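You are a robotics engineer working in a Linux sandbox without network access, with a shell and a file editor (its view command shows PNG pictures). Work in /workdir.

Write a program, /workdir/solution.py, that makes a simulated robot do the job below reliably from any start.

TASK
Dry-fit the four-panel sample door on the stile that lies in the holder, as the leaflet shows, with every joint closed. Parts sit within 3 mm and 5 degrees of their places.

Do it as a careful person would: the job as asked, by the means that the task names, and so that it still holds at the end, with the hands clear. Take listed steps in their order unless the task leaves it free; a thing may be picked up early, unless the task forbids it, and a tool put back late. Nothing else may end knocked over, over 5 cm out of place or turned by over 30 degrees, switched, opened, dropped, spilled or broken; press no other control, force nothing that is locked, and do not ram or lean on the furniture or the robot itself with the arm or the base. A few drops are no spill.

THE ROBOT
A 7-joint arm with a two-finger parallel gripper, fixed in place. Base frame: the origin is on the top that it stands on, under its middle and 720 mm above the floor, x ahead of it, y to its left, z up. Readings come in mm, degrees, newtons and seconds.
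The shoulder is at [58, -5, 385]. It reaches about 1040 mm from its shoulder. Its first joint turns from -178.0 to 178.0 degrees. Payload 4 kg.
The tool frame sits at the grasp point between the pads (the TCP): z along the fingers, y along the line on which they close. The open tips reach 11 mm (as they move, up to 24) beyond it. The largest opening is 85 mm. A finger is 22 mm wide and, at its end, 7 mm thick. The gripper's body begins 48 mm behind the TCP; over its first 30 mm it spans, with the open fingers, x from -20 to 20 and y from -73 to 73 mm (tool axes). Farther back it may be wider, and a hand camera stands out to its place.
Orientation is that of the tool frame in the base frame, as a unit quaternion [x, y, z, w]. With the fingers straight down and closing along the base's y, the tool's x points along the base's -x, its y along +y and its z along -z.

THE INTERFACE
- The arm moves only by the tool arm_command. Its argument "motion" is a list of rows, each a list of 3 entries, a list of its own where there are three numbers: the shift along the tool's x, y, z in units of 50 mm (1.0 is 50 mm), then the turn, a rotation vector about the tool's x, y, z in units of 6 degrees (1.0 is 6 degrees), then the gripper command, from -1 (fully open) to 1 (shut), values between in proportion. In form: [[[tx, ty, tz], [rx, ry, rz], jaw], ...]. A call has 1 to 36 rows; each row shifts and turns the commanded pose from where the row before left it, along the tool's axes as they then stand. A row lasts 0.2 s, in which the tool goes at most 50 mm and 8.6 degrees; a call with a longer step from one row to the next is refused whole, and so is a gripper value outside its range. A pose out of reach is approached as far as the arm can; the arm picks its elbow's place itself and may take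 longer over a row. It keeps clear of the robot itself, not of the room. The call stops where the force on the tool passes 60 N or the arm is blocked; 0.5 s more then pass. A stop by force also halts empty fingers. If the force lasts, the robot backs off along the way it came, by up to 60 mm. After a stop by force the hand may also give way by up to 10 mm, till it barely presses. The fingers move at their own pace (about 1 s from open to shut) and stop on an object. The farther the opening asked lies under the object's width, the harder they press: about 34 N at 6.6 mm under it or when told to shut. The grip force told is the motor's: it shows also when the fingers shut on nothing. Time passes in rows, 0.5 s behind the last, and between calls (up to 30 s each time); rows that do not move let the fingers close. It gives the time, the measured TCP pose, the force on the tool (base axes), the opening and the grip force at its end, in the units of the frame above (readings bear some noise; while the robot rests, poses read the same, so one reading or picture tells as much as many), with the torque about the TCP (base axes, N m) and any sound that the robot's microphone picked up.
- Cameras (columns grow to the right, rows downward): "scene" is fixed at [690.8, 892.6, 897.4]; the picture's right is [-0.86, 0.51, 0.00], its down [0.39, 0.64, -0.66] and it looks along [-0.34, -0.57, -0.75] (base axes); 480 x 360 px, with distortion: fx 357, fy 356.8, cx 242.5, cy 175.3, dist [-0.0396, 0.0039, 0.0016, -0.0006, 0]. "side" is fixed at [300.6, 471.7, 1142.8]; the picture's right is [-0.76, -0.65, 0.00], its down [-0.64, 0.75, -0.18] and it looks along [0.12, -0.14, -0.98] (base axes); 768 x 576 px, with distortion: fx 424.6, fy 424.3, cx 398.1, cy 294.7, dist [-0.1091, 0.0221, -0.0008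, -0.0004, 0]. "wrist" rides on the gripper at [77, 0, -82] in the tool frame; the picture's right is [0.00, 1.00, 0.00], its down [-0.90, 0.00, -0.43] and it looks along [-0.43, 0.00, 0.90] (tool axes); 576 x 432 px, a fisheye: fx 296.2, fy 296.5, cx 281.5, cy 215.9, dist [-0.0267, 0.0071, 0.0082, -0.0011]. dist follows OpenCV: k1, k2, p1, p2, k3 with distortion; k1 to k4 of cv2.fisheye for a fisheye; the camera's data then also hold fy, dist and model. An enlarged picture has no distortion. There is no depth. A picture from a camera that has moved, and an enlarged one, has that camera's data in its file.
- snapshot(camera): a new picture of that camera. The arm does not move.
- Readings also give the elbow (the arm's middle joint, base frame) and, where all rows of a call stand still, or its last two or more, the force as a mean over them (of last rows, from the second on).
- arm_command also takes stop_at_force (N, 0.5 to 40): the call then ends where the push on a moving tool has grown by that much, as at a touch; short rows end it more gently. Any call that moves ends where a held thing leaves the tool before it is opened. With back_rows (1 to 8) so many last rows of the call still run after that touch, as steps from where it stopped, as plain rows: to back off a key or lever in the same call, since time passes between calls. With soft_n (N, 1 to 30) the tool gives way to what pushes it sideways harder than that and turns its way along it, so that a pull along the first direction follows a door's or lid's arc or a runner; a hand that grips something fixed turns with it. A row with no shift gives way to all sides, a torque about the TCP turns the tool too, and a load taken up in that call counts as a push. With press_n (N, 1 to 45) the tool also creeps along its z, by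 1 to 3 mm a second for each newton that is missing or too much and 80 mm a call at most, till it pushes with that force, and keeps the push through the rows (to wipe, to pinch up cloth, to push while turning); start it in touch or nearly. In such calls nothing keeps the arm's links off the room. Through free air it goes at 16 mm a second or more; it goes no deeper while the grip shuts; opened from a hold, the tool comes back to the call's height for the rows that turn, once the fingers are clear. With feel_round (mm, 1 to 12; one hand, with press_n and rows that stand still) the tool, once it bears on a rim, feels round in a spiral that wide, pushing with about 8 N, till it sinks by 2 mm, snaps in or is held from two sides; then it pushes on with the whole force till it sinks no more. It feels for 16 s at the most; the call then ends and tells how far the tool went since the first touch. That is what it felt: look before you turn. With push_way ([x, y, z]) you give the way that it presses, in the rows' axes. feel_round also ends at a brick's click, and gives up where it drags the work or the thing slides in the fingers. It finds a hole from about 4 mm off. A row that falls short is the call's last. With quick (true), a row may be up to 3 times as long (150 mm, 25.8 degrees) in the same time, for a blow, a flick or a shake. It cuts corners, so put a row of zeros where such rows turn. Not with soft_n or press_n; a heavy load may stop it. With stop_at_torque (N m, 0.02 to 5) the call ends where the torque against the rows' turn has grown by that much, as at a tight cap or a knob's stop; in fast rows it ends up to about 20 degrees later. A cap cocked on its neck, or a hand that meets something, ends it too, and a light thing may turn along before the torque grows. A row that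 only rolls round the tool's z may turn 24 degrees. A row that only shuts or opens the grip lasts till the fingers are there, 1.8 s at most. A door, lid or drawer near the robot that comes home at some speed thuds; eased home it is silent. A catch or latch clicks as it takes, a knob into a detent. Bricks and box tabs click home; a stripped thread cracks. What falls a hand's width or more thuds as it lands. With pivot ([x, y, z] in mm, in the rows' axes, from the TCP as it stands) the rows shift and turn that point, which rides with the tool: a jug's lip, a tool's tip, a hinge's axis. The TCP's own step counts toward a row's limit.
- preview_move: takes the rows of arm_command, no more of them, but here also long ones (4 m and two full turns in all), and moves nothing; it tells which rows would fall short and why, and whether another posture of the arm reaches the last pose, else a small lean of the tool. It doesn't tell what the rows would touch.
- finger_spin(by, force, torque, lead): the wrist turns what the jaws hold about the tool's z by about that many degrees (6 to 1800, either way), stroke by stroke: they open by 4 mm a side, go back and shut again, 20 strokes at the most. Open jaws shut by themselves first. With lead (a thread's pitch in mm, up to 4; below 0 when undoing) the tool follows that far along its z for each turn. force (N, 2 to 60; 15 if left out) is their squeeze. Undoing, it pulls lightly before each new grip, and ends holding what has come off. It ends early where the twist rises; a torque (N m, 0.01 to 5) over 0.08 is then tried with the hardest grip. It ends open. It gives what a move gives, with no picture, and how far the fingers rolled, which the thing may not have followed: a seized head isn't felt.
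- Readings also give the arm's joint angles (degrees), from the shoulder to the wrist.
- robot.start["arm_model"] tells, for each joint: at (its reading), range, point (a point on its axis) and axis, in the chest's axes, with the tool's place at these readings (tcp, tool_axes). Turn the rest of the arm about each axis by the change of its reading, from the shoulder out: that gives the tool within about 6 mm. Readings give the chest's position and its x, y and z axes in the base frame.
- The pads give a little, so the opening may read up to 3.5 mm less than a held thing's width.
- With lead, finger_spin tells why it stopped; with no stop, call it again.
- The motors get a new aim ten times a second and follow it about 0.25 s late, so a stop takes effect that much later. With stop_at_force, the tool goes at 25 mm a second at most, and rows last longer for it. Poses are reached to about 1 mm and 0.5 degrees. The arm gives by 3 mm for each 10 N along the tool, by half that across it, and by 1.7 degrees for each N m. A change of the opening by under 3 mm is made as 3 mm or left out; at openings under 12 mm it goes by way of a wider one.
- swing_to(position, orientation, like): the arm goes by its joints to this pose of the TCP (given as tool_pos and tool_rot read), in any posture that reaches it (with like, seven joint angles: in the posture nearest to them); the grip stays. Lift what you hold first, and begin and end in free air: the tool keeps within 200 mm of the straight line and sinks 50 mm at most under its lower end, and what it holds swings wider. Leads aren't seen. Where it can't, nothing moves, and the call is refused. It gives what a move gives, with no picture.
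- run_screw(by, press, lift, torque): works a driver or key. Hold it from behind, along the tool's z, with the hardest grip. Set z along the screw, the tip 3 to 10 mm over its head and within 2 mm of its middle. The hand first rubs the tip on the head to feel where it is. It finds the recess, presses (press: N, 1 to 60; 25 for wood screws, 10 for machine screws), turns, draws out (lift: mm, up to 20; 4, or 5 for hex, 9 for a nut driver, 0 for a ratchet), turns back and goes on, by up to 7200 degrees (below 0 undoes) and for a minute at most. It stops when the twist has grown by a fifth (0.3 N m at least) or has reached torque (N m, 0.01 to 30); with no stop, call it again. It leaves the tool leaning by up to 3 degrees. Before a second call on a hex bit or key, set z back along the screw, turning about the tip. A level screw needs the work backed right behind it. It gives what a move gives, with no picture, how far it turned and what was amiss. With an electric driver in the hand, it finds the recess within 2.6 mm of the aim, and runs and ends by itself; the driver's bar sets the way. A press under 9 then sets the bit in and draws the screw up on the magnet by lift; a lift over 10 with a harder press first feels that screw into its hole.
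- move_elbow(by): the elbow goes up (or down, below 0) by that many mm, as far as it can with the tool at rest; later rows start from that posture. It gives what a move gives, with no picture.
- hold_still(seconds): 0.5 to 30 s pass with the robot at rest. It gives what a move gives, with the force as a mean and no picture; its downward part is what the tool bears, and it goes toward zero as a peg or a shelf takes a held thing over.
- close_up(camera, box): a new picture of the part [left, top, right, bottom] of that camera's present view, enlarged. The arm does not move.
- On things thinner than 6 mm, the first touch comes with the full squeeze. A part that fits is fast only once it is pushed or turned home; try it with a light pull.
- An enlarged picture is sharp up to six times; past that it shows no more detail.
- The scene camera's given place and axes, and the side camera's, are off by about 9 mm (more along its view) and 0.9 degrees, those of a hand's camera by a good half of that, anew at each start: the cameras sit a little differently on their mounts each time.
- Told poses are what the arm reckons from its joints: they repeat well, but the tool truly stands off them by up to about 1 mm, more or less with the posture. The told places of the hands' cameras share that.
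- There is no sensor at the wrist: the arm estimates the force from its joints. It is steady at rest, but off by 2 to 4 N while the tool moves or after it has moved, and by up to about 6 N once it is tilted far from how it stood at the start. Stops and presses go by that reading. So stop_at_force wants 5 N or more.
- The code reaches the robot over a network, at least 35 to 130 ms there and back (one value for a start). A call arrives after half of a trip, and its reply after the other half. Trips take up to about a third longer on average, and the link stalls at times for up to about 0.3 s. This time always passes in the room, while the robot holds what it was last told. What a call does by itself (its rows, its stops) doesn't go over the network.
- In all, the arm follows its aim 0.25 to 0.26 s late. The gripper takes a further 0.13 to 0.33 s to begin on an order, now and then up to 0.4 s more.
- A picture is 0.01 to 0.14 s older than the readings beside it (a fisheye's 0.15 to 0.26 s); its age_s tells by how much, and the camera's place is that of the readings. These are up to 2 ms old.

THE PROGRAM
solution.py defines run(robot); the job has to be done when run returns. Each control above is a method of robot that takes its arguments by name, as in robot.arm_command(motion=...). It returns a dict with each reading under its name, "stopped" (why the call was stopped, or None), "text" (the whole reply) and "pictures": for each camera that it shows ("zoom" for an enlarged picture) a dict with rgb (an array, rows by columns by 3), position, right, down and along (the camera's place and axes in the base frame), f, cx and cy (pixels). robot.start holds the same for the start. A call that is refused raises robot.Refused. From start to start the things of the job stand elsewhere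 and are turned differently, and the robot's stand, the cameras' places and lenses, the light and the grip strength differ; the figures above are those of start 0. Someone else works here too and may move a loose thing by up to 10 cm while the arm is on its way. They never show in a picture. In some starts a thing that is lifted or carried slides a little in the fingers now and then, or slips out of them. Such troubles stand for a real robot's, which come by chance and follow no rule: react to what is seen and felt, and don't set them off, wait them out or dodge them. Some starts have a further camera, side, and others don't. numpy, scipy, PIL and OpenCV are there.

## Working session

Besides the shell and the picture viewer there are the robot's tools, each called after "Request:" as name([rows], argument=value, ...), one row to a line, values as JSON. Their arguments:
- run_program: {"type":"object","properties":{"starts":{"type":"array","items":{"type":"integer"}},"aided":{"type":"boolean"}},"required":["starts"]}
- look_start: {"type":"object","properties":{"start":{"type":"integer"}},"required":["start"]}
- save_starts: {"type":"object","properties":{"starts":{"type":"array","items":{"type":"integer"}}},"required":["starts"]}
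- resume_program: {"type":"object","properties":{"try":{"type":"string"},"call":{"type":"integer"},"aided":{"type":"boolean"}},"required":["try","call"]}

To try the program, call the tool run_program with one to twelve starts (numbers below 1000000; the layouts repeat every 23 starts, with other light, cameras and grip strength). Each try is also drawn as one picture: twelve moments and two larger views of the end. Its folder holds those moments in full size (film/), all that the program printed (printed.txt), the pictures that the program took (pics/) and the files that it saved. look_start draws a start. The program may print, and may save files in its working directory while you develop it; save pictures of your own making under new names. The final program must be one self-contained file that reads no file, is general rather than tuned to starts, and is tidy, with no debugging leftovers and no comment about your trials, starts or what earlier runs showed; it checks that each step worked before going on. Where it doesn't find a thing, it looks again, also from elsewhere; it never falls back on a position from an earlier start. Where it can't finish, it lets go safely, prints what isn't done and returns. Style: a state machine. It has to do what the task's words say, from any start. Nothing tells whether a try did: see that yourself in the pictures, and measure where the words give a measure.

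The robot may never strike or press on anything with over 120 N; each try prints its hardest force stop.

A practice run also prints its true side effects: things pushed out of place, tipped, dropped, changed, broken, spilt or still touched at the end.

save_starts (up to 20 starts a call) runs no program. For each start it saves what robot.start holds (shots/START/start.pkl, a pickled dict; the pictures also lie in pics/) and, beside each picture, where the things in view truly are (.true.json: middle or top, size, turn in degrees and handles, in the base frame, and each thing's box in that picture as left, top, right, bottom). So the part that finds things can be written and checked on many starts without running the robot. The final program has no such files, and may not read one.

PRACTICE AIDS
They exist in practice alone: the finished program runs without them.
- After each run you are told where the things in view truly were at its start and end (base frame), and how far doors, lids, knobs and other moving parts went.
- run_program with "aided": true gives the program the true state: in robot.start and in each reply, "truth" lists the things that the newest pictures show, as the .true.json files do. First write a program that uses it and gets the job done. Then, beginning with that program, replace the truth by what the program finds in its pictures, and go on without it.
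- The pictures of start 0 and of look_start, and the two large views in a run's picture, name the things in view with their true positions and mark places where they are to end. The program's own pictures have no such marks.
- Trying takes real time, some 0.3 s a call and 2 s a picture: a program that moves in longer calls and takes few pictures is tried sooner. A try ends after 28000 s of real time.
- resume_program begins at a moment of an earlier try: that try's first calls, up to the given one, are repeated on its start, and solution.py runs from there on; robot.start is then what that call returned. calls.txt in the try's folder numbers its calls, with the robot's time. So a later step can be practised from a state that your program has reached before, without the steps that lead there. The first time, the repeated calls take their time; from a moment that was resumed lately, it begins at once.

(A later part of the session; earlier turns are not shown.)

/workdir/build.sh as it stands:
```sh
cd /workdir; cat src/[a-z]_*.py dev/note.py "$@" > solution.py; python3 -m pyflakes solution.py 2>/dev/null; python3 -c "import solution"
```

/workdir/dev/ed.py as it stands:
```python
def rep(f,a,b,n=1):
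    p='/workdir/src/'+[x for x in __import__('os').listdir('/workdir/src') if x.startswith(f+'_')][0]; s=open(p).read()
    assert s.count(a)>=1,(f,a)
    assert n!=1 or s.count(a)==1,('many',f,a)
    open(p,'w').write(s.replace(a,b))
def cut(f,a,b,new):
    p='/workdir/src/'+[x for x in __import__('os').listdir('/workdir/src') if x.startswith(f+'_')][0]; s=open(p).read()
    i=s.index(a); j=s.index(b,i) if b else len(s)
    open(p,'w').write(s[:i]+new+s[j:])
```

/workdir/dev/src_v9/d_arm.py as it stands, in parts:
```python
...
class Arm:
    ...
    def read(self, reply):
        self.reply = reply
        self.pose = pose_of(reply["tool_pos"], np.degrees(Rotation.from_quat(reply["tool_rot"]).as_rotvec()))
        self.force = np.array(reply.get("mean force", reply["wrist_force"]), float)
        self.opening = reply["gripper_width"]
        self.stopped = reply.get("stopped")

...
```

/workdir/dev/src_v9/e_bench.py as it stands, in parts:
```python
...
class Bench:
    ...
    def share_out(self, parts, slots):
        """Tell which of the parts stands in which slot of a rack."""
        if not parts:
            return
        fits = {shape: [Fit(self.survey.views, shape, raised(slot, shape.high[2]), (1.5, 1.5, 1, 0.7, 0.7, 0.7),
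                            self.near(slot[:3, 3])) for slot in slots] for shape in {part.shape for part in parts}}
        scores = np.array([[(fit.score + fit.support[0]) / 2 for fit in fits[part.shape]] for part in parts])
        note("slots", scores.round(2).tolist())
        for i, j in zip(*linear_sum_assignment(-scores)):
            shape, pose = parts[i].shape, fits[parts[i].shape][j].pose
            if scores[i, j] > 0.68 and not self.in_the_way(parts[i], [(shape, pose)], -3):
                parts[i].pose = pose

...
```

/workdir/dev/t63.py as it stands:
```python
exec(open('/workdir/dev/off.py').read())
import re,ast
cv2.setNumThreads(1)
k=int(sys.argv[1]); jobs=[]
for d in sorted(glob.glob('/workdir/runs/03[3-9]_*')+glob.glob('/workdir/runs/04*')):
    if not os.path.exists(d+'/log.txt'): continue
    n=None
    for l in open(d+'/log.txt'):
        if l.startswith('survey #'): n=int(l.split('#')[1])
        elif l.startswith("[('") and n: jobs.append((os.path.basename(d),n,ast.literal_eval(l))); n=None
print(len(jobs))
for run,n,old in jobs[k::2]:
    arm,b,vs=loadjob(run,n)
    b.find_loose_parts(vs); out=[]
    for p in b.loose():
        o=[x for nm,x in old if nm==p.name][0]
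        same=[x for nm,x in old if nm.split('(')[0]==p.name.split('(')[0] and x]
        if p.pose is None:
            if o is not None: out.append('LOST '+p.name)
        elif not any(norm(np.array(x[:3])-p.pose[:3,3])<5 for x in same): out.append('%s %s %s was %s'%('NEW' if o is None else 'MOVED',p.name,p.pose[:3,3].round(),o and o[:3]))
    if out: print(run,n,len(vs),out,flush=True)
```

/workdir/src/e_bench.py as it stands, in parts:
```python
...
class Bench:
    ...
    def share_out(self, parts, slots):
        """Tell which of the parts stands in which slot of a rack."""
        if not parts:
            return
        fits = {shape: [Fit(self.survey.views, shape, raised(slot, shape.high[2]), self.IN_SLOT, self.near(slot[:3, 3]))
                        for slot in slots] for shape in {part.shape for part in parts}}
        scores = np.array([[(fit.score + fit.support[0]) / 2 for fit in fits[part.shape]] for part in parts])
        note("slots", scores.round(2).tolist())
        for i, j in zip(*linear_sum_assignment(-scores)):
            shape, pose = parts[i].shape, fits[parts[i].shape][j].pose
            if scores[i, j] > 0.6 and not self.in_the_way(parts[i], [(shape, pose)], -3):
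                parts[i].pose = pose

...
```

```bash
cd /workdir && cat src/h_job.py
```

```text
# ----------------------------------------------------------------------------
# The job
# ----------------------------------------------------------------------------

State = enum.Enum("State", "FIND_DOOR CALIBRATE SURVEY HUNT CHOOSE MAKE_ROOM DRAG APPROACH GRASP CARRY ALIGN ENTER "
                           "BACK_OFF LOWER RELEASE INSPECT PRESS PARK SET_DOWN RECOVER GIVE_UP CLEAR END")


class Job:
    """The state machine: each state is the method of that name and returns the next state."""

    HAND_HEIGHT = 245.0     # of the empty hand over the bench while it travels
    CLEAR_HEIGHT = 325.0    # and where it may swing freely
    CARRY_HEIGHT = 65.0     # least height of a carried part
    HOVER = 22.0            # of a part over its first opening
    OPEN_JOINT = 1.8        # a joint that gapes by more is pressed home
    NUDGES = ((0, 0), (0.8, 0), (0, 0), (1.6, 0), (0.3, 1), (0.3, -1),      # offsets along and across the door to
              (-0.9, 0), (0, 1.8), (0, -1.8), (-2, 0), (2.5, 0))            # try in turn where a part does not go in
    LOOKOUTS = ((0, -40), (-90, 110), (80, -130), (40, 40))
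    MOST_TRIES = 30

    def __init__(self, robot):
        self.robot = robot
        self.arm = Arm(robot)
        self.bench = Bench()
        self.part = self.plan = self.steering = None
        self.felt_gap = np.inf
        self.free_end = 1       # the end of the part that went down when its other end last caught
        self.tries = collections.Counter()

    def run(self):
        state = State.FIND_DOOR
        while state is not State.END:
            if self.count(state) > self.MOST_TRIES and state not in (State.GIVE_UP, State.CLEAR):
                state = State.GIVE_UP
            note("==", state.name, self.part.name if self.part else "", self.arm.reply["t"], self.arm.reply["joint angles"])
            try:
                state = getattr(self, state.name.lower())()
            except Exception as trouble:    # a failed check, a refused call or a fit that broke down
                note("TROUBLE", repr(trouble), trouble=trouble)
                print(f"{state.name}: {trouble}")
                state = {State.GIVE_UP: State.CLEAR, State.CLEAR: State.END}.get(state, State.RECOVER)
        left = ", ".join(part.name for part in self.bench.loose())
        print(f"Not done, still to fit: {left}." if left else "The door is fitted, with every joint closed.")

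    def count(self, event):
        """How often this has now happened with the present part."""
        self.tries[event, self.part] += 1
        return self.tries[event, self.part]

    def carrying(self):
        return self.part is not None and self.part.held is not None

    # -- getting about and looking

    def hand_points(self):
        return hand_shape(round(self.arm.opening)).points

    def travel(self, goal, step=30.0):
        """Go up, over everything on the way and down to the goal; a carried part stays as low as it can."""
        arm, body = self.arm, self.hand_points()
        arm.anchors = {}
        if self.carrying():
            relief, floor = Relief(self.bench.things(self.part)), self.CARRY_HEIGHT
            body = np.vstack([body, apply(self.part.held, self.part.shape.points)])
            way = arm.way_to(at_height(goal, arm.aim[2, 3]), 0.8 * step, 5.5)
            way = [arm.aim, *map(self.off_the_robot, way[:-1]), way[-1]]
        else:
            relief, floor = Relief(self.bench.things()), self.HAND_HEIGHT
            if arm.far_from(self.aloft(goal), 30):
                arm.move(self.aloft(arm.aim), step=step)
                arm.swing(self.aloft(goal))
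            way = [arm.aim] + arm.way_to(goal, 0.9 * step, 7.5)
        heights = np.array([tool[2, 3] + relief.lift(apply(tool, body), floor) for tool in way])
        for _ in range(3 if self.carrying() and self.part.kind == "stile" else 1):
            heights = np.maximum(heights, np.r_[heights[1:], 0])
        heights = np.maximum.accumulate(heights) if self.carrying() else np.maximum(heights, np.r_[0, heights[:-1]])
        arm.move(*map(arm.eased, map(at_height, way, heights)), goal, step=step, turn=8)
        arm.raise_elbow()

    def off_the_robot(self, tool):
        """The pose, moved outward till the carried part is clear of the robot."""
        part, outward = self.part, apply(spin(z=self.arm.bearing(tool[:3, 3])), (5, 0, 0))
        while clearance(part.shape, at_height(tool @ part.held, 250), [(ROBOT_POSTS, np.eye(4))], 20) < 20:
            tool = shift(*outward) @ tool
        return tool

    def aloft(self, tool):
        """The pose raised, if need be, to where the hand may swing freely."""
        tops = [apply(pose, shape.corners())[:, 2].max() for shape, pose in self.bench.things()]
        height = max(self.CLEAR_HEIGHT, max(tops) + 60)
        return self.arm.eased(raised(tool, max(height - apply(tool, self.hand_points())[:, 2].min(), 0)))

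    def rise(self):
        """Take the empty hand up, well clear of everything, and the arm to its usual posture."""
        self.arm.move(self.aloft(self.arm.aim))
        if self.arm.far_from(self.arm.aim):
            self.arm.swing(self.arm.aim)

    def look_from(self, *tools):
        """Go to the first of these poses that is well within reach, and stay over the things there."""
        relief = Relief(self.bench.things())
        tools = [raised(tool, relief.lift(apply(tool, self.hand_points()))) for tool in tools]
        tool = max(tools, key=lambda tool: min(self.arm.room(tool), 10))
        if self.arm.room(tool) < 0:
            return False
        self.travel(tool, step=45)
        return True

    def overlook(self, points):
        """Pictures of the bench round some points, from high up."""
        arm, views = self.arm, []
        for point in points:
            yaws = [arm.bearing(point) + turn for turn in (0, -45, 45, -90, 90)]
            targets = [apply(spin(z=yaw), (40, 0, 0)) + (*point[:2], 0) for yaw in yaws]
            if self.look_from(*(arm.looking_at(target, yaw, lean, 500, 25 - lean)
                                for target, yaw in zip(targets, yaws) for lean in (12, 20, 28, 2, -8))):
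                views.append(arm.snapshot())
        return views

    def look_round(self, point, radius):
        """Enlarged pictures of a place from all the sides that the arm can get to."""
        arm, views = self.arm, []
        for turn, leans in ((-90, (-3, 8, 18)), (0, (-3, 8, 18)), (0, (35, 25)), (90, (-3, 8, 18))):
            yaw = arm.bearing(point) + turn
            if self.look_from(*(arm.looking_at(point, yaw, lean, 370, 8 + max(lean - 20, 0)) for lean in leans)):
                views.append(arm.close_up(point + radius * np.vstack([np.eye(3), -np.eye(3)])))
        return views

    def measure(self, views, shape, guess, spread, *without, pivot=(0, 0, 0)):
        """Fit a shape among the other things."""
        fit = Fit(views, shape, guess, spread, self.bench.near(apply(guess, pivot), *without), pivot)
        note("   fit", between(guess, fit.pose).round(2), "sup", fit.support.round(2), "seen", fit.seen.round(),
             "score", round(fit.score, 2), fit=fit)
        return fit

    def anchor(self, camera, views, shape, pose, spread, *without, pivot):
        """Shift a camera, till the hand next travels, so that it shows a thing where that is taken to be."""
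        if self.carrying():
            without += (self.part,)
            for view in views:
                view.blockers.append((self.part.shape, view.hand @ self.part.held, 0.6))
        fit = self.measure(views, shape, pose, spread, *without, pivot=pivot)
        if fit.score < 0.6 or fit.count < 30:
            return False
        self.arm.anchors[camera] = pose @ inverse(fit.pose)
        for view in views:
            view.pose = self.arm.anchors[camera] @ view.pose
        return True

    # -- finding things

    def find_door(self):
        """Look for the holder in the fixed picture, or else all round with the hand camera."""
        if self.count("door") == 1:
            views = [self.arm.snapshot("scene")]
        else:
            views = self.overlook([apply(spin(z=yaw), (420, 0, 0)) for yaw in (-60, -20, 20, 60)])
        for _, holder in Survey(views).candidates(HOLDER_OUTLINE, 3):
            views = self.overlook([apply(holder, (x, 0, 0)) for x in (-120, 120)])
            if self.bench.find_door(views, holder[:3, 3]):
                return State.CALIBRATE
        return State.FIND_DOOR if self.tries["door", None] < 3 else State.GIVE_UP

    def calibrate(self):
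        """Find how the hand camera sits, and the door's exact place, from six views of its ends."""
        arm, bench = self.arm, self.bench
        sightings = []
        for x, turn, lean, distance in ((180, -80, 10, 230), (180, 0, 25, 420), (180, 80, 10, 330),
                                        (-170, 80, 10, 330), (-170, 0, -15, 420), (-170, -80, 10, 330)):
            point = apply(bench.door, (x, 0, 20))
            yaw = arm.bearing(point) + turn
            if self.look_from(*(arm.looking_at(point, yaw, lean + extra, distance) for extra in (0, -12, 12, -24))):
                sightings.append((arm.close_up(apply(bench.door, slab(120, 30, 0, 20, x))), (x, 0, 20)))
        guesses = [Fit([view], STILE_IN_HOLDER, bench.door, (5, 5, 5, 0.8, 0.8, 0.8), pivot=pivot).pose
                   for view, pivot in sightings]
        for spread in ((2, 0.6), (1.2, 0.2)):
            fits = [self.measure([view], STILE, guess, np.repeat(spread, 3), STILE, pivot=pivot)
                    for (view, pivot), guess in zip(sightings, guesses)]
            mount, door, agreeing = calibrate([fit for fit in fits if min(fit.score, fit.support[0]) > 0.7], bench.door)
            note("mount", twist_of(mount).round(2), "door", twist_of(door).round(2), agreeing)
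            guesses = [door] * len(sightings)
            for view, _ in sightings:
                view.pose = view.told @ mount
        if agreeing < 4:
            return State.FIND_DOOR
        arm.mounts["wrist"], bench.door, bench.calibrated = mount, door, True
        return State.SURVEY

    def survey(self):
        """Find the loose parts; each time that one stays missing, look from elsewhere."""
        x, y = self.LOOKOUTS[(self.tries[State.SURVEY, self.part] - 1) % len(self.LOOKOUTS)]
        views = self.overlook([apply(self.bench.door, (x + along, y, 0)) for along in (-380, -170, 0, 170, 380)])
        note("survey", job=self, views=views)
        self.bench.find_loose_parts(views)
        note([(p.name, None if p.pose is None else twist_of(p.pose).round(1).tolist()) for p in self.bench.loose()])
        if "scene" not in self.arm.mounts:
            self.calibrate_scene()
        return State.HUNT if any(part.pose is None for part in self.bench.loose()) else State.CHOOSE

    def calibrate_scene(self):
        """Find how the fixed camera sits, from the things that the hand camera has found."""
        arm, door = self.arm, self.bench.door
        things, view = assembly(self.bench.things(ROBOT_PLATE, LEAFLET), 4.0), arm.snapshot("scene")
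        eye = view.told[:3, 3]
        fit = Fit([view], things, np.eye(4), (9, 9, 9, 0.9, 0.9, 0.9), pivot=eye)
        note("scene coarse", fit.score, fit.count)
        views = [arm.close_up(apply(fit.pose @ door, slab(220, 200, -30, 60, x, -30)), 0, "scene")
                 for x in (-330, -110, 110, 330)]
        for spread in (5, 3):
            fit = Fit(views, things, fit.pose, np.repeat((spread, spread / 15), 3), pivot=eye)
        note("scene", twist_of(inverse(view.told) @ inverse(fit.pose) @ view.told), fit.score, fit.count)
        if fit.score > 0.65:
            arm.mounts["scene"] = inverse(view.told) @ inverse(fit.pose) @ view.told

    def hunt(self):
        """Find the parts that have fallen, wherever and however they lie; the largest first."""
        bench = self.bench
        for part in sorted(bench.loose(), key=lambda part: -part.shape.high.prod()):
            searched = []
            while part.pose is None and len(searched) < 3:
                guesses = bench.guess_fallen(part, bench.survey, 1, searched=searched)
                if not guesses:
                    break
                searched.append(guesses[0][:3, 3])
                views = self.look_round(searched[-1], part.shape.high.max() + 45)
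                note("hunt", part.name, twist_of(guesses[0]).round(), job=self, views=views)
                bench.find_fallen(part, views, searched[-1])
        return State.CHOOSE

    def choose(self):
        """Take up a part of the leaflet's next step that the hand can get at; first what lies astray."""
        loose = self.bench.loose()
        if not loose:
            return State.CLEAR
        due = [part for part in loose if part.step == loose[0].step]
        if any(part.pose is None for part in due) and self.count("missing") < 3:
            return State.SURVEY
        pairs = [(part, piece) for part in due for piece in loose
                 if piece.shape is part.shape and piece.pose is not None]
        for part, piece in sorted(pairs, key=lambda pair: (not pair[1].astray, pair[1].step)):
            part.change_places(piece)
            plan = Planner(self.arm, self.bench, part).plan()
            if plan:
                self.part, self.plan, part.pose = part, plan, plan.source
                return State.APPROACH
            note("no plan", part.name, twist_of(part.pose).round())
            part.change_places(piece)
        self.part = due[0]
        if self.count("stuck") > (10 if pairs else 3):
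            return State.GIVE_UP
        if pairs and self.tries["stuck", self.part] % 2 == 0:
            self.part = pairs[self.tries["stuck", self.part] // 2 % len(pairs)][1]
            return State.MAKE_ROOM
        for part, piece in pairs:
            for doubtful in [piece] + self.bench.in_the_way(piece, self.bench.way_in(part), 0):
                doubtful.pose = None
        return State.SURVEY

    def make_room(self):
        """The hand can't get at the part or its seat: put what is in the way somewhere else."""
        bench, stuck = self.bench, self.part
        blocked, on_seat = [(stuck.shape, stuck.pose)], bench.in_the_way(stuck, bench.way_in(stuck), 0)
        for other in on_seat + bench.in_the_way(stuck, blocked, 30):
            plan = Planner(self.arm, bench, other).removal(blocked + bench.way_in(stuck)[:1])
            if plan and self.count(other) < 3:
                self.part, self.plan, other.pose = other, plan, plan.source
                return State.APPROACH
        self.part = on_seat[0] if on_seat else stuck
        return State.DRAG

    def drag(self):
        """Slide the part under the shut finger tips to where it lies freer."""
        part, arm = self.part, self.arm
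        way = Planner(arm, self.bench, part).dragging()
        if way:
            start, end = way
            note("drag", twist_of(start).round(), twist_of(end).round())
< truncated lines 281-364 >
... where it may have slid or swung; False if it doesn't show."""
        part, arm, grip = self.part, self.arm, self.plan.grip
        view = arm.close_up(apply(arm.pose @ part.held, part.shape.points), 18)
        tool = view.hand
        closing, plumb = np.eye(3)[grip.axis], np.abs((tool @ part.held)[2, :3])
        spread = np.r_[np.maximum(2 - 0.8 * closing, 4 * plumb), 2.5 * closing + (1 - closing) * (0.7 - 0.3 * plumb)]
        spread = np.minimum(spread, np.maximum(slide * spread, (1.2, 1.2, 1.2, 0.6, 0.6, 0.6)))
        pivot = apply(inverse(part.held), (0, 0, 5))
        fits = []
        for swing, sag in ((0, 0), (0, 10), (7, 4), (-7, 4), (15, 4), (-15, 4), (0, 20), (25, 4), (-25, 4)):
            guess = raised(tool @ shift(z=5) @ spin(y=swing) @ shift(z=-5) @ part.held, -sag)
            fits.append(self.measure([view], part.shape, guess, spread, part, pivot=pivot))
            if fits[-1].score > 0.72:
                break
        fit = max(fits, key=lambda fit: fit.score)
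        if fit.score < 0.58:
            return False
        if "scene" in arm.anchors:
            views, fits = [view] + self.scene_views(fit.pose), []
            for along in (0, 6, -6, 12, -12, 19, -19):
                fits.append(self.measure(views, part.shape, fit.pose @ shift(along), (1.5, 1, 1.5, 0.7, 1, 0.4), part))
                if fits[-1].support[0] > 0.55:
                    break
            both = max(fits, key=lambda fit: fit.score + fit.support[0])
            fit = both if both.score > min(0.72, fit.score - 0.05) else fit
        part.pose, part.held = fit.pose, inverse(tool) @ fit.pose
        note("   in hand", twist_of(grip.pose @ part.held).round(2))
        return True

    def scene_views(self, pose, below=0.0):
        """Enlarged pictures from the fixed camera of the part in some pose, and of what is round and below it."""
        corners = apply(pose, self.part.shape.corners() * 1.1)
        halves = [corners[:4], corners[4:]] if self.part.kind == "stile" else [corners]
        return [self.arm.close_up(np.vstack([half, half - (0, 0, below)]), 6, "scene") for half in halves]

    # -- carrying and fitting

    def gates(self):
        """The heights over its place at which the part has to find an opening."""
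        return {"seat": self.part.gates, "slot": [SLOT_TOP - SLOT_FLOOR], "spot": []}[self.plan.place.kind]

    def clear_height(self):
        return self.part.clear if self.plan.place.kind == "seat" else sum(self.gates())

    def hover(self):
        """The tool pose that holds the part a little above all that is at its place."""
        return raised(self.plan.place.target, self.clear_height() + self.HOVER) @ inverse(self.part.held)

    def carry(self):
        self.travel(self.hover())
        return State.ALIGN

    def rail_views(self):
        """Pictures of the tops of the rails: the one ahead of the hand, or for the top stile all three."""
        part, arm, hover = self.part, self.arm, self.hover()
        camera, views = hover @ arm.camera, []
        rails = sorted(self.bench.rails(), key=lambda rail: norm(rail.pose[:2, 3] - camera[:2, 3]))
        if part.kind != "stile":
            rails = [max((rail for rail in rails if abs(rail.seat[0, 3] - part.seat[0, 3]) < 120),
                         key=lambda rail: (rail.pose[:3, 3] - hover[:3, 3]) @ hover[:3, 0])]
        for rail in rails:
            if part.kind == "stile":
                top = apply(rail.pose, (0, 0, 80))
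                rays = [camera[:3, :3] @ (side * 0.4, -0.12, 1) for side in (-1, 1)]
                tools = [shift(*(top - camera[:3, 3] - ray * (top[2] - camera[2, 3]) / ray[2])) @ hover
                         for ray in rays]
                arm.move(max(tools, key=lambda tool: min(arm.room(tool), 10)), rest=2)
            views.append(arm.close_up(apply(rail.pose, slab(RAIL_WIDTH[rail.size], THICK, 50, 94))))
        if part.kind == "stile":
            arm.move(hover)
        return views

    def sight_place(self):
        """Set both cameras right on what the part is to go into; False if neither shows it."""
        part, arm, bench, place = self.part, self.arm, self.bench, self.plan.place
        mouth = place.site[:3, 3] + (0, 0, self.gates()[0])
        if place.kind == "slot":
            shape, pose, same = STAND, bench.fixtures[STAND], [STAND]
            views = [arm.close_up(apply(place.site, slab(150, 130, -12, 8)))]
        elif part.kind == "rail":
            shape, pose, same = STILE, bench.door, [STILE]
            mortise = slab(RAIL_WIDTH[part.size] + 50, THICK, -10, 10)
            views = [arm.close_up(mouth + apply(spin(z=yaw_of(pose)), mortise))]
        else:
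            shape, pose, same, views = RAIL_TOPS, bench.door, bench.rails(), self.rail_views()
        yaw = 0.7 if place.kind == "slot" else 0.3 if part.kind == "stile" else 0.05
        spread, pivot = (1.5, 1.5, 0.6, 0.1, 0.05, yaw), apply(inverse(pose), mouth)
        self.anchor("wrist", views, shape, pose, spread, *same, pivot=pivot)
        if "scene" in arm.mounts:
            views = self.scene_views(raised(place.target, self.gates()[0] + 25), 55)
            if shape is RAIL_TOPS:
                shape, same, spread = FRAME, same + [STILE], (1.5, 1.5, 0.6, 0.4, 0.05, yaw)
            self.anchor("scene", views, shape, pose, spread, *same, pivot=pivot)
        return bool(arm.anchors)

    def align(self):
        """See the part and its place with the hand turned as it now is, and square the part up over it."""
        part, place = self.part, self.plan.place
        self.arm.anchors = {}
        if not self.look_in_hand():
            return State.SET_DOWN
        if place.kind != "spot":
            if self.sight_place():
                self.look_in_hand()
            elif self.count("unseen") > 3:
                return State.SET_DOWN
        along, across = self.NUDGES[self.tries["blocked", part] % len(self.NUDGES)]
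        along *= self.free_end
        if part.kind == "panel":    # only the end under the hand lets itself be guided in
            along += 0.35 * place.site[:3, 0] @ self.hover()[:3, 0]
        self.steering = Steering(self.arm, part, self.plan.grip, place, (along, across))
        self.steering.square_up(self.clear_height() + 12)
        return State.ENTER

    def enter(self):
        """Ease the part through its openings."""
        steering = self.steering
        for gate in self.gates():
            entered = steering.ease_in(gate)
            if entered and self.part.kind != "rail":
                self.look_in_hand(0.5)
                entered = steering.higher_end() < gate - (1.0 if "scene" in self.arm.anchors else 0.0)
                note("   higher end", round(steering.higher_end() - gate, 2), steering.misfit())
            if not entered:
                note("BLOCKED at", steering.misfit().round(2), gate, self.arm.force)
                self.tries["no mortise", self.part] += gate < TENON
                return State.BACK_OFF
        return State.LOWER

    def back_off(self):
        """The part is held up: lift it and try a little to one side, or in the end take it anew."""
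        part, steering = self.part, self.steering
        turn = self.count("blocked") % len(self.NUDGES)
        if turn == 1:
            self.free_end = np.copysign(1, steering.misfit()[4])
        self.arm.follow([raised(self.arm.aim, self.clear_height() + self.HOVER - steering.height())], step=4)
        if turn:
            return State.ALIGN
        if self.tries.pop(("no mortise", part)) > 5 and part.kind == "stile":
            part.held = part.held @ spin(z=180)     # its groove takes the tenons but no mortise does: it is reversed
        return State.PARK

    def lower(self):
        self.steering.aside *= self.part.tenoned
        self.steering.lower(self.plan.short, 12 if self.plan.place.kind == "seat" else 7)
        return State.RELEASE

    def let_go(self):
        arm = self.arm
        arm.follow([at_height(arm.aim, arm.pose[2, 3])], rest=0)
        arm.grip(min(self.plan.grip.width + 16, Arm.FULL_OPENING))
        self.part.pose, self.part.held = arm.pose @ self.part.held, None
        self.part.astray = True
        arm.move(withdrawn(arm.aim, 60), step=10)

    def release(self):
        self.let_go()
        return State.INSPECT if self.plan.place.kind == "seat" else State.CHOOSE

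    # -- checking

    def find_in_door(self):
        """The pose of the part at or over its seat, if it shows there."""
        part, arm, bench = self.part, self.arm, self.bench
        seat = part.pose = bench.door @ part.seat
        shape, same = (STILE, [STILE]) if part.kind == "rail" else (FRAME, [STILE, *bench.rails()])
        region = np.vstack([apply(seat, part.shape.corners() * 1.2), apply(bench.door, [(part.seat[0, 3], 0, 10)])])
        views = []
        for sides, leans in (((90, -90, 0, 180), (20, 10, 30)), ((-90, 90), (-30, -20, -8)), ((-55, -125), (-30, -8))):
            if not self.look_from(*(arm.looking_at(seat[:3, 3], yaw_of(seat) + side, lean, 300, 5)
                                    for side in sides for lean in leans)):
                continue
            shots = {"wrist": [arm.close_up(region)]}
            if "scene" in arm.mounts:
                shots["scene"] = self.scene_views(seat, 25)
            for camera, new in shots.items():
                if self.anchor(camera, new, shape, bench.door, (1, 1, 0.7, 0.1, 0.05, 0.05), *same,
                               pivot=part.seat[:3, 3]):
                    views += new
            best = None
            for rise in np.arange(0, part.clear + 6, 12) if len(views) > 1 else ():
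                fit = self.measure(views, part.shape, raised(seat, rise), (1, 0.7, 4, 0.4, 1, 0.3), part)
                best = fit if best is None or fit.score > best.score else best
                if best.score > 0.85:
                    break
            if best and best.score > 0.75 and best.covariance[2, 2] < 0.1:
                return part.pose_in(best) if part.kind == "rail" else best.pose
        return None

    def inspect(self):
        """See that the part is home; else press it there, take it anew or go looking for it."""
        part = self.part
        part.pose, seat = self.find_in_door(), self.bench.door @ part.seat
        if part.pose is None:
            return State.SURVEY
        ends = apply(inverse(seat) @ part.pose, [(side * part.shape.high[0], 0, 0) for side in (-1, 1)])
        gap, felt, self.felt_gap = max(ends[:, 2].max(), -2 - ends[:, 2].min()), self.felt_gap, np.inf
        note("gap", ends[:, 2].round(1), "" if felt > 99 else round(felt, 1))
        if opposed(part.pose, seat):
            return State.CHOOSE
        if (gap < self.OPEN_JOINT and part.kind != "stile") or (felt < self.OPEN_JOINT and gap < TENON / 2):
            part.fitted, part.pose = True, self.bench.door @ part.seat
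            return State.CHOOSE
        if gap < part.gates[-1] - 2 and self.count("open joint") % 4:
            return State.PRESS
        return State.CHOOSE

    def press(self):
        """Push the part home with the shut fingers: the stile over both ends, the others toward their higher end."""
        part, half = self.part, self.part.shape.high[0]
        toward_higher_end = np.clip(part.pose[2, 0] * half, -0.6, 0.6) * half
        spots = {"stile": (RAIL_PLACE["wide"], RAIL_PLACE["narrow"]), "rail": (0,)}.get(part.kind, (toward_higher_end,))
        self.felt_gap = max(map(self.push_at, spots))
        return State.INSPECT

    def push_at(self, x):
        """Push on a point of the part's top; gives how high over its seat the fingers then feel it."""
        part, arm = self.part, self.arm
        top = part.shape.high[2]
        point = apply(part.pose, (x, 0, top))
        home = (self.bench.door @ part.seat)[2, 3] + top
        planner = Planner(arm, self.bench, part)
        tools = list(filter(planner.is_free, planner.touches((*point[:2], home))))
        if not tools:
            return np.inf
        tool = max(tools, key=lambda tool: min(arm.room(tool), 10))
        arm.set_jaw(0)
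        self.travel(raised(tool, point[2] - home + 15))
        arm.follow([raised(tool, -12)], step=5, stop_at_force=20)
        gap = arm.pose[2, 3] - tool[2, 3]
        note("felt", x, gap, tilt_of(tool), arm.force, arm.stopped)
        arm.move(raised(arm.aim, 40), step=10)
        return abs(gap)

    # -- when something goes wrong

    def park(self):
        """Put a part that will not go in down somewhere, so as to take it anew."""
        part, grip = self.part, self.plan.grip
        plan = Planner(self.arm, self.bench, part).parking(Grip(0, inverse(part.held), grip.axis, grip.width))
        if plan:
            self.plan = dataclasses.replace(self.plan, place=plan.place, short=0.0)
        return State.CARRY

    def set_down(self):
        """Lower the part, tilted as it is, onto the barest spot within reach, and let go."""
        part, arm = self.part, self.arm
        pose = arm.aim @ part.held
        x, y, _ = pose[:3, part.shape.high.argmax()]
        level = shift(*pose[:3, 3]) @ spin(z=np.degrees(np.arctan2(y, x)))
        corner = apply(inverse(level) @ pose, part.shape.corners()).max(0)
        spots = sorted(self.bench.free_spots(corner), key=operator.itemgetter(0))
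        for (_, site), yaw in itertools.product(spots, (0, 180)):
            tool = raised(site, corner[2]) @ spin(z=yaw) @ inverse(level) @ arm.aim
            if arm.room(tool, raised(tool, 250)) > 2 and clearance(hand_shape(85), tool, self.bench.things(part)) > 5:
                self.travel(raised(tool, 45))
                break
        arm.follow([at_height(arm.aim, 0)], step=5, stop_at_force=8)
        self.let_go()
        part.pose = None
        return State.SURVEY

    def recover(self):
        """Back off; carry on if the part is still in the fingers, else see where things now are."""
        part, arm = self.part, self.arm
        arm.wait(1.5)
        if self.carrying() and self.plan.grip.holds(arm.opening):
            arm.follow([raised(arm.aim, 25)], step=5, stop_at_force=25)
            return State.CARRY if self.count("hitch") % 4 else State.SET_DOWN
        over_seat = self.carrying() and norm((self.bench.door @ part.seat - arm.pose @ part.held)[:2, 3]) < 25
        if self.carrying():
            part.last, part.known, part.held, part.astray = arm.pose @ part.held, False, None, True
        if self.plan is not None:
            arm.grip(self.plan.opening)
        arm.follow([arm.eased(withdrawn(arm.aim, 40))], step=10)
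        self.rise()
        if not self.bench.calibrated:
            return State.FIND_DOOR
        return State.INSPECT if over_seat else State.SURVEY

    def give_up(self):
        if self.carrying():
            self.set_down()
        return State.CLEAR

    def clear(self):
        """Take the hand well clear of the door."""
        self.rise()
        return State.END


def run(robot):
    Job(robot).run()
```

```bash
cd /workdir && nproc && sh build.sh && (python3 dev/t63.py 0 > /tmp/r0.txt 2>&1 & python3 dev/t63.py 1 > /tmp/r1.txt 2>&1 & wait) ; cat /tmp/r0.txt /tmp/r1.txt
```

```text
2
Still running in the background as job /tmp/bash_jobs.1000/621e35b2d903 (pid 11378).
```

```bash
cat /tmp/r0.txt /tmp/r1.txt
```

```text
162
033_start34 159 5 ['NEW long panel (step 5) [344. 647.  46.] was None']
036_start0 98 5 ['NEW long panel (step 5) [330. 622.  45.] was None']
041_start22 22 3 ['NEW long muntin (step 4) [435.  77.  15.] was None', 'NEW top stile (step 6) [359. 220.  21.] was None']
041_start45 13 5 ['NEW narrow rail (step 2) [ 259. -143.  101.] was None', 'NEW lock rail (step 2) [349. -98. 102.] was None', 'NEW wide rail (step 2) [ 169. -188.  101.] was None']
162
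033_start23 50 5 ['MOVED long panel (step 5) [328. 620.  50.] was [336.1, 621.7, 48.5]']
033_start26 198 4 ['NEW top stile (step 6) [346. 275.  21.] was None']
035_start33 77 4 ['MOVED long panel (step 5) [176. 673.  43.] was [185.3, 672.0, 43.4]']
037_start2 13 5 ['MOVED short panel (step 5) [579. 206.  45.] was [578.4, 205.4, 50.3]', 'MOVED long panel (step 5) [631. 177.  46.] was [629.9, 176.6, 51.3]']
037_start9 28 5 ['MOVED long panel (step 3) [329. 601.  43.] was [218.0, 625.6, 45.2]']
041_start22 13 5 ['NEW narrow rail (step 2) [ 260. -141.  100.] was None', 'NEW lock rail (step 2) [350. -95. 101.] was None', 'NEW wide rail (step 2) [ 171. -187.   99.] was None']
```

```bash
cd /workdir && cat dev/t64.py; grep -n -A25 "survey #28" runs/037_start9/log.txt | cut -c1-900; python3 dev/t64.py 037_start9:28 | cut -c1-900
```

```text
exec(open('/workdir/dev/off.py').read())
def note(*a,**k): print('   ',*a)
for a in sys.argv[1:]:
    run,n=a.split(':'); arm,b,vs=loadjob(run,int(n)); print(a)
    L=open('/workdir/runs/%s/log.txt'%run).read().split('survey #%s\n'%n)[1].split("\n[('")[0]; print('old',L)
    b.find_loose_parts(vs)
104:survey #28
105-place [(0.93, array([0.97, 0.84])), (0.93, array([0.97, 0.84])), (0.77, array([0.9 , 0.45])), (0.66, array([0.67, 0.42]))]
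106-slots [[0.15, 0.18, 0.93]]
107-place [(0.82, array([0.89, 0.81])), (0.81, array([0.89, 0.8 ])), (0.81, array([0.88, 0.8 ])), (0.81, array([0.89, 0.8 ]))]
108-slots [[0.93, 0.48, 0.9, 0.72], [0.49, 0.67, 0.41, 0.92], [0.93, 0.48, 0.9, 0.72], [0.49, 0.67, 0.41, 0.92]]
109-place [(0.99, array([0.94, 1.  ])), (1.0, array([0.96, 1.  ])), (0.87, array([0.28, 0.92])), (0.88, array([0.74, 0.86]))]
110-place [(0.96, array([0.95, 0.96])), (0.97, array([0.96, 0.97])), (0.68, array([0.5 , 0.71])), (0.64, array([0.52, 0.64])), (0.47, array([0.47, 0.5 ]))]
111-place [(0.91, array([0.96, 0.9 ])), (0.91, array([0.96, 0.91])), (0.67, array([0.86, 0.62])), (0.77, array([0.42, 0.89]))]
112-[('lock rail (step 2)', None), ('wide rail (step 2)', [172.2, -198.9, 101.9, 0.1, 0.2, 117.2]), ('short panel (step 3)', [394.9, 587.3, 42.8, 0.7, 0.4, 77.6]), ('long panel (step 3)', [218.0, 625.6, 45.2, 0.2, -0.1, 77.8]), ('short muntin (step 4)', [427.8, 345.5, 15.2, 0.0, 0.0, 92.0]), ('long muntin (step 4)', [424.8, 154.7, 14.2, 0.1, 0.0, 86.8]), ('short panel (step 5)', [276.4, 612.9, 44.4, 0.0, -0.1, 77.9]), ('long panel (step 5)', None), ('top stile (step 6)', [363.3, 269.2, 20.8, 0.0, -0.1, 94.1])]
113-== HUNT lock rail (step 2) 239.9 [62.7, 38.1, -10.9, 54.1, 7.2, 76.3, -4.0]
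114-hull [2.93]
115-swing [-54.7   26.23   0.    84.38  -3.17  69.83 -81.08] [-55.4, 26.2, -0.7, 84.4, -2.9, 69.6, -81.1] None [ 0.33 -0.15 -0.12  0.24 -0.11  0.04]
116-swing [-46.82  34.24   0.    70.69  -0.    78.06  -0.06] [-47.5, 34.2, -0.8, 70.9, 0.3, 77.8, 0.0] None [-0.05 -0.18  0.4   0.21  0.03 -0.22]
117-swing [-39.04  26.09   0.    84.61   3.17  69.74  81.06] [-39.2, 26.2, -0.1, 84.5, 3.2, 69.8, 81.3] None [ 0.36  0.17  0.27  0.09 -0.04 -0.21]
118-hunt lock rail (step 2) [ 385. -347.   17.  -56.   74.  -56.] #29
119-hull [13.17 12.46 12.19]
120-fallen [(0.9, 1946), (0.37, 2214), (0.9, 1946), (0.36, 2181), (0.9, 1948), (0.41, 2201)]
121-found [ 384.6 -349.7   12.   -69.5  -69.2   69.2] 0.9013192024294981 [0.89 0.93 0.94 0.92 0.92 0.93] #30
122-hull [1.76]
123-swing [ 69.31  57.69   0.    24.98   8.06  97.81 -92.91] [70.0, 57.5, 3.7, 25.3, 5.1, 97.5, -91.8] None [-0.02  0.05 -0.36  0.14  0.07 -0.24]
124-swing [65.38 46.57  0.   47.86  0.01 77.58 -0.05] [64.6, 46.6, -1.5, 47.9, 1.1, 77.5, -0.6] None [ 0.34  0.46 -0.1   0.1   0.11  0.22]
125-swing [61.35 57.35  0.   25.71 -8.05 97.43 92.97] [60.5, 57.4, -3.3, 25.7, -5.3, 97.3, 92.3] None [ 0.43  0.06  0.01 -0.13  0.01 -0.01]
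126-hunt long panel (step 5) [338. 604.  56. 139. 112.  -2.] #31
127-hull [11.5  10.8  10.71]
128-fallen [(0.85, 2143), (0.85, 2142), (0.85, 2142)]
129-found [335.8 598.5  47.8   0.3   0.   77.8] 0.8520442130724192 [0.98 0.84 0.86 0.76 0.91 0.86] #32
037_start9:28
old place [(0.93, array([0.97, 0.84])), (0.93, array([0.97, 0.84])), (0.77, array([0.9 , 0.45])), (0.66, array([0.67, 0.42]))]
slots [[0.15, 0.18, 0.93]]
place [(0.82, array([0.89, 0.81])), (0.81, array([0.89, 0.8 ])), (0.81, array([0.88, 0.8 ])), (0.81, array([0.89, 0.8 ]))]
slots [[0.93, 0.48, 0.9, 0.72], [0.49, 0.67, 0.41, 0.92], [0.93, 0.48, 0.9, 0.72], [0.49, 0.67, 0.41, 0.92]]
place [(0.99, array([0.94, 1.  ])), (1.0, array([0.96, 1.  ])), (0.87, array([0.28, 0.92])), (0.88, array([0.74, 0.86]))]
place [(0.96, array([0.95, 0.96])), (0.97, array([0.96, 0.97])), (0.68, array([0.5 , 0.71])), (0.64, array([0.52, 0.64])), (0.47, array([0.47, 0.5 ]))]
place [(0.91, array([0.96, 0.9 ])), (0.91, array([0.96, 0.91])), (0.67, array([0.86, 0.62])), (0.77, array([0.42, 0.89]))]
    place [(0.93, array([0.97, 0.83]), 1352), (0.93, array([0.97, 0.83]), 1352), (0.77, array([0.9 , 0.46]), 1359), (0.72, array([0.84, 0.32]), 1357)]
    slots [[0.18, 0.19, 0.94]]
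    place [(0.82, array([0.88, 0.81]), 2771), (0.81, array([0.88, 0.79]), 2771), (0.81, array([0.87, 0.79]), 2771), (0.81, array([0.88, 0.79]), 2771)]
    slots [[0.87, 0.58, 0.88, 0.71], [0.48, 0.62, 0.42, 0.93], [0.87, 0.58, 0.88, 0.71], [0.48, 0.62, 0.42, 0.93]]
    place [(0.98, array([1.  , 0.99]), 1352), (0.98, array([0.99, 0.98]), 1354), (0.85, array([0.26, 0.9 ]), 1292), (0.88, array([0.74, 0.85]), 1120)]
    place [(0.96, array([0.94, 0.96]), 1114), (0.96, array([0.95, 0.97]), 1104), (0.64, array([0.52, 0.65]), 449), (0.48, array([0.49, 0.5 ]), 1046)]
    place [(0.92, array([0.96, 0.91]), 381), (0.92, array([0.96, 0.92]), 381), (0.67, array([0.86, 0.62]), 291), (0.94, array([0.96, 0.94]), 381), (0.95, array([0.96, 0.95]), 381)]
```

```bash
cd /workdir && sed -n 275,368p src/h_job.py
```

```text
        """Slide the part under the shut finger tips to where it lies freer."""
        part, arm = self.part, self.arm
        way = Planner(arm, self.bench, part).dragging()
        if way:
            start, end = way
            note("drag", twist_of(start).round(), twist_of(end).round())
            arm.set_jaw(0)
            self.travel(raised(start, 25))
            arm.follow([raised(start, -12)], step=5, stop_at_force=7)
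            note("touched", arm.pose[2, 3] - start[2, 3], arm.force, arm.stopped)
            press = dict(press_n=9, push_way=(-arm.aim[2, :3]).tolist())
            arm.follow([], rest=5, **press)
            note("pressed", arm.pose[2, 3] - start[2, 3], arm.force, arm.stopped)
            arm.follow([at_height(end, arm.aim[2, 3])], step=5, stop_at_force=22, **press)
            note("dragged", between(end, arm.pose), arm.force, arm.stopped)
            arm.follow([raised(arm.aim, 60)], step=10, rest=2)
            arm.aim = arm.pose
        part.pose, part.astray = None, True
        return State.SURVEY

    def not_there(self):
        """The part is not where it was thought to be."""
        self.part.pose = None
        self.part.astray |= self.count("not there") > 2
        return State.SURVEY

    # -- picking up

    def approach(self):
        """Look at the part from over its grip."""
        part, arm, plan = self.part, self.arm, self.plan
        note("plan", round(plan.cost, 1), twist_of(plan.grip.pose).round(), plan.grip.axis, plan.grip.width, "open", plan.opening, "aside", plan.aside, "short", plan.short,
             plan.place.kind, twist_of(plan.place.target).round(), "tilts", tilt_of(part.pose @ plan.grip.pose), tilt_of(plan.place.target @ plan.grip.pose))
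        arm.set_jaw(plan.opening)
        tool = part.pose @ plan.grip.pose
        above = raised(tool, {"rail": 75, "stile": 335}.get(part.kind, 150))
        if part.kind != "rail" and tilt_of(tool) < 31:
            above = shift(*(0.7 * (part.pose[:3, 3] - apply(above, HAND_CAMERA))[:2])) @ above
        part.failures.append(tool)
        if not self.look_from(above, raised(tool, 150), raised(tool, 70), tool @ shift(z=-150), tool @ shift(z=-90)):
            raise Trouble("the part is out of reach")
        view = arm.close_up(apply(part.pose, part.shape.points), 14)
        fit = self.measure([view], part.shape, part.pose, self.spread_of_rest((3, 3, 1.5, 0.7, 0.3, 1.5)), part)
        if fit.score < 0.6 or fit.support[:3][fit.seen[:3] > 6].min(initial=1) < 0.4:
            return self.not_there()
        part.pose, turn = fit.pose, part.turn_in(fit)
        if turn is not None and self.count("turned over") % 3:
            part.pose = fit.pose @ turn
            part.failures.pop()
            return State.CHOOSE
        return State.GRASP

    def spread_of_rest(self, upright):
        """How far off the part's pose may be; given for a part that stands upright."""
        if self.part.astray:
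            return np.repeat(0.6 * np.reshape(upright, (2, 3)).max(1), 3)
        return upright

    def grasp(self):
        """Look once more from near by, take the part and lift it."""
        part, arm, plan = self.part, self.arm, self.plan
        offset = plan.grip.pose @ shift(y=plan.aside)
        far, near = (withdrawn(part.pose @ offset, by) for by in (75, 60))
        arm.move(arm.eased(at_height(far, max(arm.aim[2, 3], far[2, 3]))))
        arm.move(far, near, step=10, stop_at_force=1.5 * Steering.TOUCH)
        view = arm.close_up(apply(part.pose, part.shape.points))
        fit = self.measure([view], part.shape, part.pose, self.spread_of_rest((1, 1, 0.7, 0.3, 0.2, 0.5)), part)
        if fit.score < 0.6:
            return self.not_there()
        part.pose = fit.pose
        tool = part.pose @ offset
        arm.follow([withdrawn(tool, 50), tool], step=10, stop_at_force=Steering.TOUCH)
        if norm(between(tool, arm.pose)[:3]) > 5:
            note("MET", between(tool, arm.pose).round(1), arm.force, arm.stopped)
            raise Trouble("the hand met something on its way down")
        arm.follow([raised(arm.aim, 1.5)] * bool(arm.stopped), rest=0)
        arm.grip(0)
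        note("opening", arm.opening, "force", arm.force, "off", between(tool, arm.pose).round(2))
        if not plan.grip.holds(arm.opening):
            raise Trouble("the grip missed")
        part.held = shift(y=plan.aside) @ inverse(arm.pose) @ part.pose
        if not self.look_in_hand(1.0 if part.astray else 0.3):
            part.held = None
            raise Trouble("the part is not in the fingers as it should be")
        arm.move(raised(arm.aim, 35), step=5, stop_at_force=20)
        part.failures.pop()
        return State.CARRY

    def look_in_hand(self, slide=1.0):
        """Find how the part sits in the fingers, where it may have slid or swung; False if it doesn't show."""
        part, arm, grip = self.part, self.arm, self.plan.grip
        view = arm.close_up(apply(arm.pose @ part.held, part.shape.points), 18)
        tool = view.hand
        closing, plumb = np.eye(3)[grip.axis], np.abs((tool @ part.held)[2, :3])
```

```bash
cd /workdir && python3 - <<'EOF'
exec(open('dev/ed.py').read())
rep('e','if scores[i, j] > 0.6 and','if scores[i, j] > 0.68 and')
EOF
sh build.sh; rm -rf dev/src_v10; cp -r src dev/src_v10
```

```text
(no output)
```

Request:
run_program(starts=[22,68,91], aided=true)

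```text
start 22: the program ran to its end; ended at 898 s after 504 calls; force stops 0; side effects: none; picture: runs/043_start22/film.png
truly, at the start (base frame, mm): door stile middle [360.0, 216.0, 20.0], turned 88.0 degrees; wide door rail middle [170.0, -187.0, 104.0], turned 117.0 degrees; lock rail middle [349.0, -97.0, 104.0], turned 117.0 degrees; narrow door rail middle [259.0, -142.0, 104.0], turned 117.0 degrees; short raised panel middle [408.0, 574.0, 47.0], turned 77.0 degrees; short raised panel middle [291.0, 602.0, 47.0], turned 77.0 degrees; short muntin middle [433.0, 307.0, 15.0], turned 100.0 degrees; long raised panel middle [350.0, 588.0, 47.0], turned 77.0 degrees; long raised panel middle [233.0, 616.0, 47.0], turned 77.0 degrees; long muntin middle [434.0, 76.0, 15.0], turned 86.0 degrees; door stile middle [265.0, 220.0, 32.0], turned 90.0 degrees
truly, at the end (base frame, mm): door stile middle [266.0, 221.0, 212.0], turned 90.0 degrees; wide door rail middle [265.0, 50.0, 122.0], turned 90.0 degrees; lock rail middle [265.0, 206.0, 122.0], turned 90.0 degrees; narrow door rail middle [266.0, 401.0, 122.0], turned 90.0 degrees; short raised panel middle [265.0, 131.0, 164.0], turned -90.0 degrees; short raised panel middle [265.0, 131.0, 79.0], turned -90.0 degrees; short muntin middle [265.0, 130.0, 122.0], turned 90.0 degrees; long raised panel middle [265.0, 306.0, 79.0], turned -90.0 degrees; long raised panel middle [266.0, 305.0, 164.0], turned 90.0 degrees; long muntin middle [265.0, 306.0, 122.0], turned 90.0 degrees; door stile middle [265.0, 221.0, 32.0], turned 90.0 degrees
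The door is fitted, with every joint closed.

start 68: the program ran to its end; ended at 934 s after 505 calls; force stops 0; side effects: none; picture: runs/043_start68/film.png
truly, at the start (base frame, mm): door stile middle [360.0, 216.0, 20.0], turned 88.0 degrees; wide door rail middle [170.0, -187.0, 104.0], turned 117.0 degrees; lock rail middle [349.0, -97.0, 104.0], turned 117.0 degrees; narrow door rail middle [259.0, -142.0, 104.0], turned 117.0 degrees; short raised panel middle [408.0, 574.0, 47.0], turned 77.0 degrees; short raised panel middle [291.0, 602.0, 47.0], turned 77.0 degrees; short muntin middle [433.0, 307.0, 15.0], turned 100.0 degrees; long raised panel middle [350.0, 588.0, 47.0], turned 77.0 degrees; long raised panel middle [233.0, 616.0, 47.0], turned 77.0 degrees; long muntin middle [434.0, 76.0, 15.0], turned 86.0 degrees; door stile middle [265.0, 220.0, 32.0], turned 90.0 degrees; leaflet middle [61.0, 510.0, 133.0], turned 90.0 degrees; panel stand middle [321.0, 595.0, 10.0], turned 77.0 degrees
truly, at the end (base frame, mm): door stile middle [265.0, 220.0, 212.0], turned 90.0 degrees; wide door rail middle [266.0, 50.0, 122.0], turned 90.0 degrees; lock rail middle [265.0, 206.0, 122.0], turned 90.0 degrees; narrow door rail middle [265.0, 401.0, 122.0], turned 90.0 degrees; short raised panel middle [266.0, 130.0, 164.0], turned -90.0 degrees; short raised panel middle [265.0, 130.0, 79.0], turned -90.0 degrees; short muntin middle [265.0, 131.0, 122.0], turned 90.0 degrees; long raised panel middle [265.0, 305.0, 164.0], turned 90.0 degrees; long raised panel middle [265.0, 306.0, 79.0], turned -90.0 degrees; long muntin middle [265.0, 306.0, 122.0], turned 90.0 degrees; door stile middle [265.0, 220.0, 32.0],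 turned 90.0 degrees
The door is fitted, with every joint closed.

start 91: the program ran to its end; ended at 1040 s after 551 calls; force stops 0; side effects: none; picture: runs/043_start91/film.png
truly, at the start (base frame, mm): door stile middle [360.0, 216.0, 20.0], turned 88.0 degrees; wide door rail middle [170.0, -187.0, 104.0], turned 117.0 degrees; lock rail middle [349.0, -97.0, 104.0], turned 117.0 degrees; narrow door rail middle [259.0, -142.0, 104.0], turned 117.0 degrees; short raised panel middle [408.0, 574.0, 47.0], turned 77.0 degrees; short raised panel middle [291.0, 602.0, 47.0], turned 77.0 degrees; short muntin middle [433.0, 307.0, 15.0], turned 100.0 degrees; long raised panel middle [350.0, 588.0, 47.0], turned 77.0 degrees; long raised panel middle [233.0, 616.0, 47.0], turned 77.0 degrees; long muntin middle [434.0, 76.0, 15.0], turned 86.0 degrees; door stile middle [265.0, 220.0, 32.0], turned 90.0 degrees; leaflet middle [61.0, 510.0, 133.0], turned 90.0 degrees; panel stand middle [321.0, 595.0, 10.0], turned 77.0 degrees
truly, at the end (base frame, mm): door stile middle [265.0, 221.0, 212.0], turned 90.0 degrees; wide door rail middle [265.0, 51.0, 122.0], turned 90.0 degrees; lock rail middle [265.0, 205.0, 122.0], turned 90.0 degrees; narrow door rail middle [265.0, 401.0, 122.0], turned 90.0 degrees; short raised panel middle [265.0, 130.0, 164.0], turned -90.0 degrees; short raised panel middle [265.0, 131.0, 79.0], turned -90.0 degrees; short muntin middle [265.0, 131.0, 122.0], turned 90.0 degrees; long raised panel middle [265.0, 305.0, 79.0], turned -90.0 degrees; long raised panel middle [265.0, 305.0, 164.0], turned 90.0 degrees; long muntin middle [265.0, 306.0, 122.0], turned 90.0 degrees; door stile middle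 [265.0, 221.0, 32.0], turned 90.0 degrees
GRASP: the hand met something on its way down
The door is fitted, with every joint closed.
```

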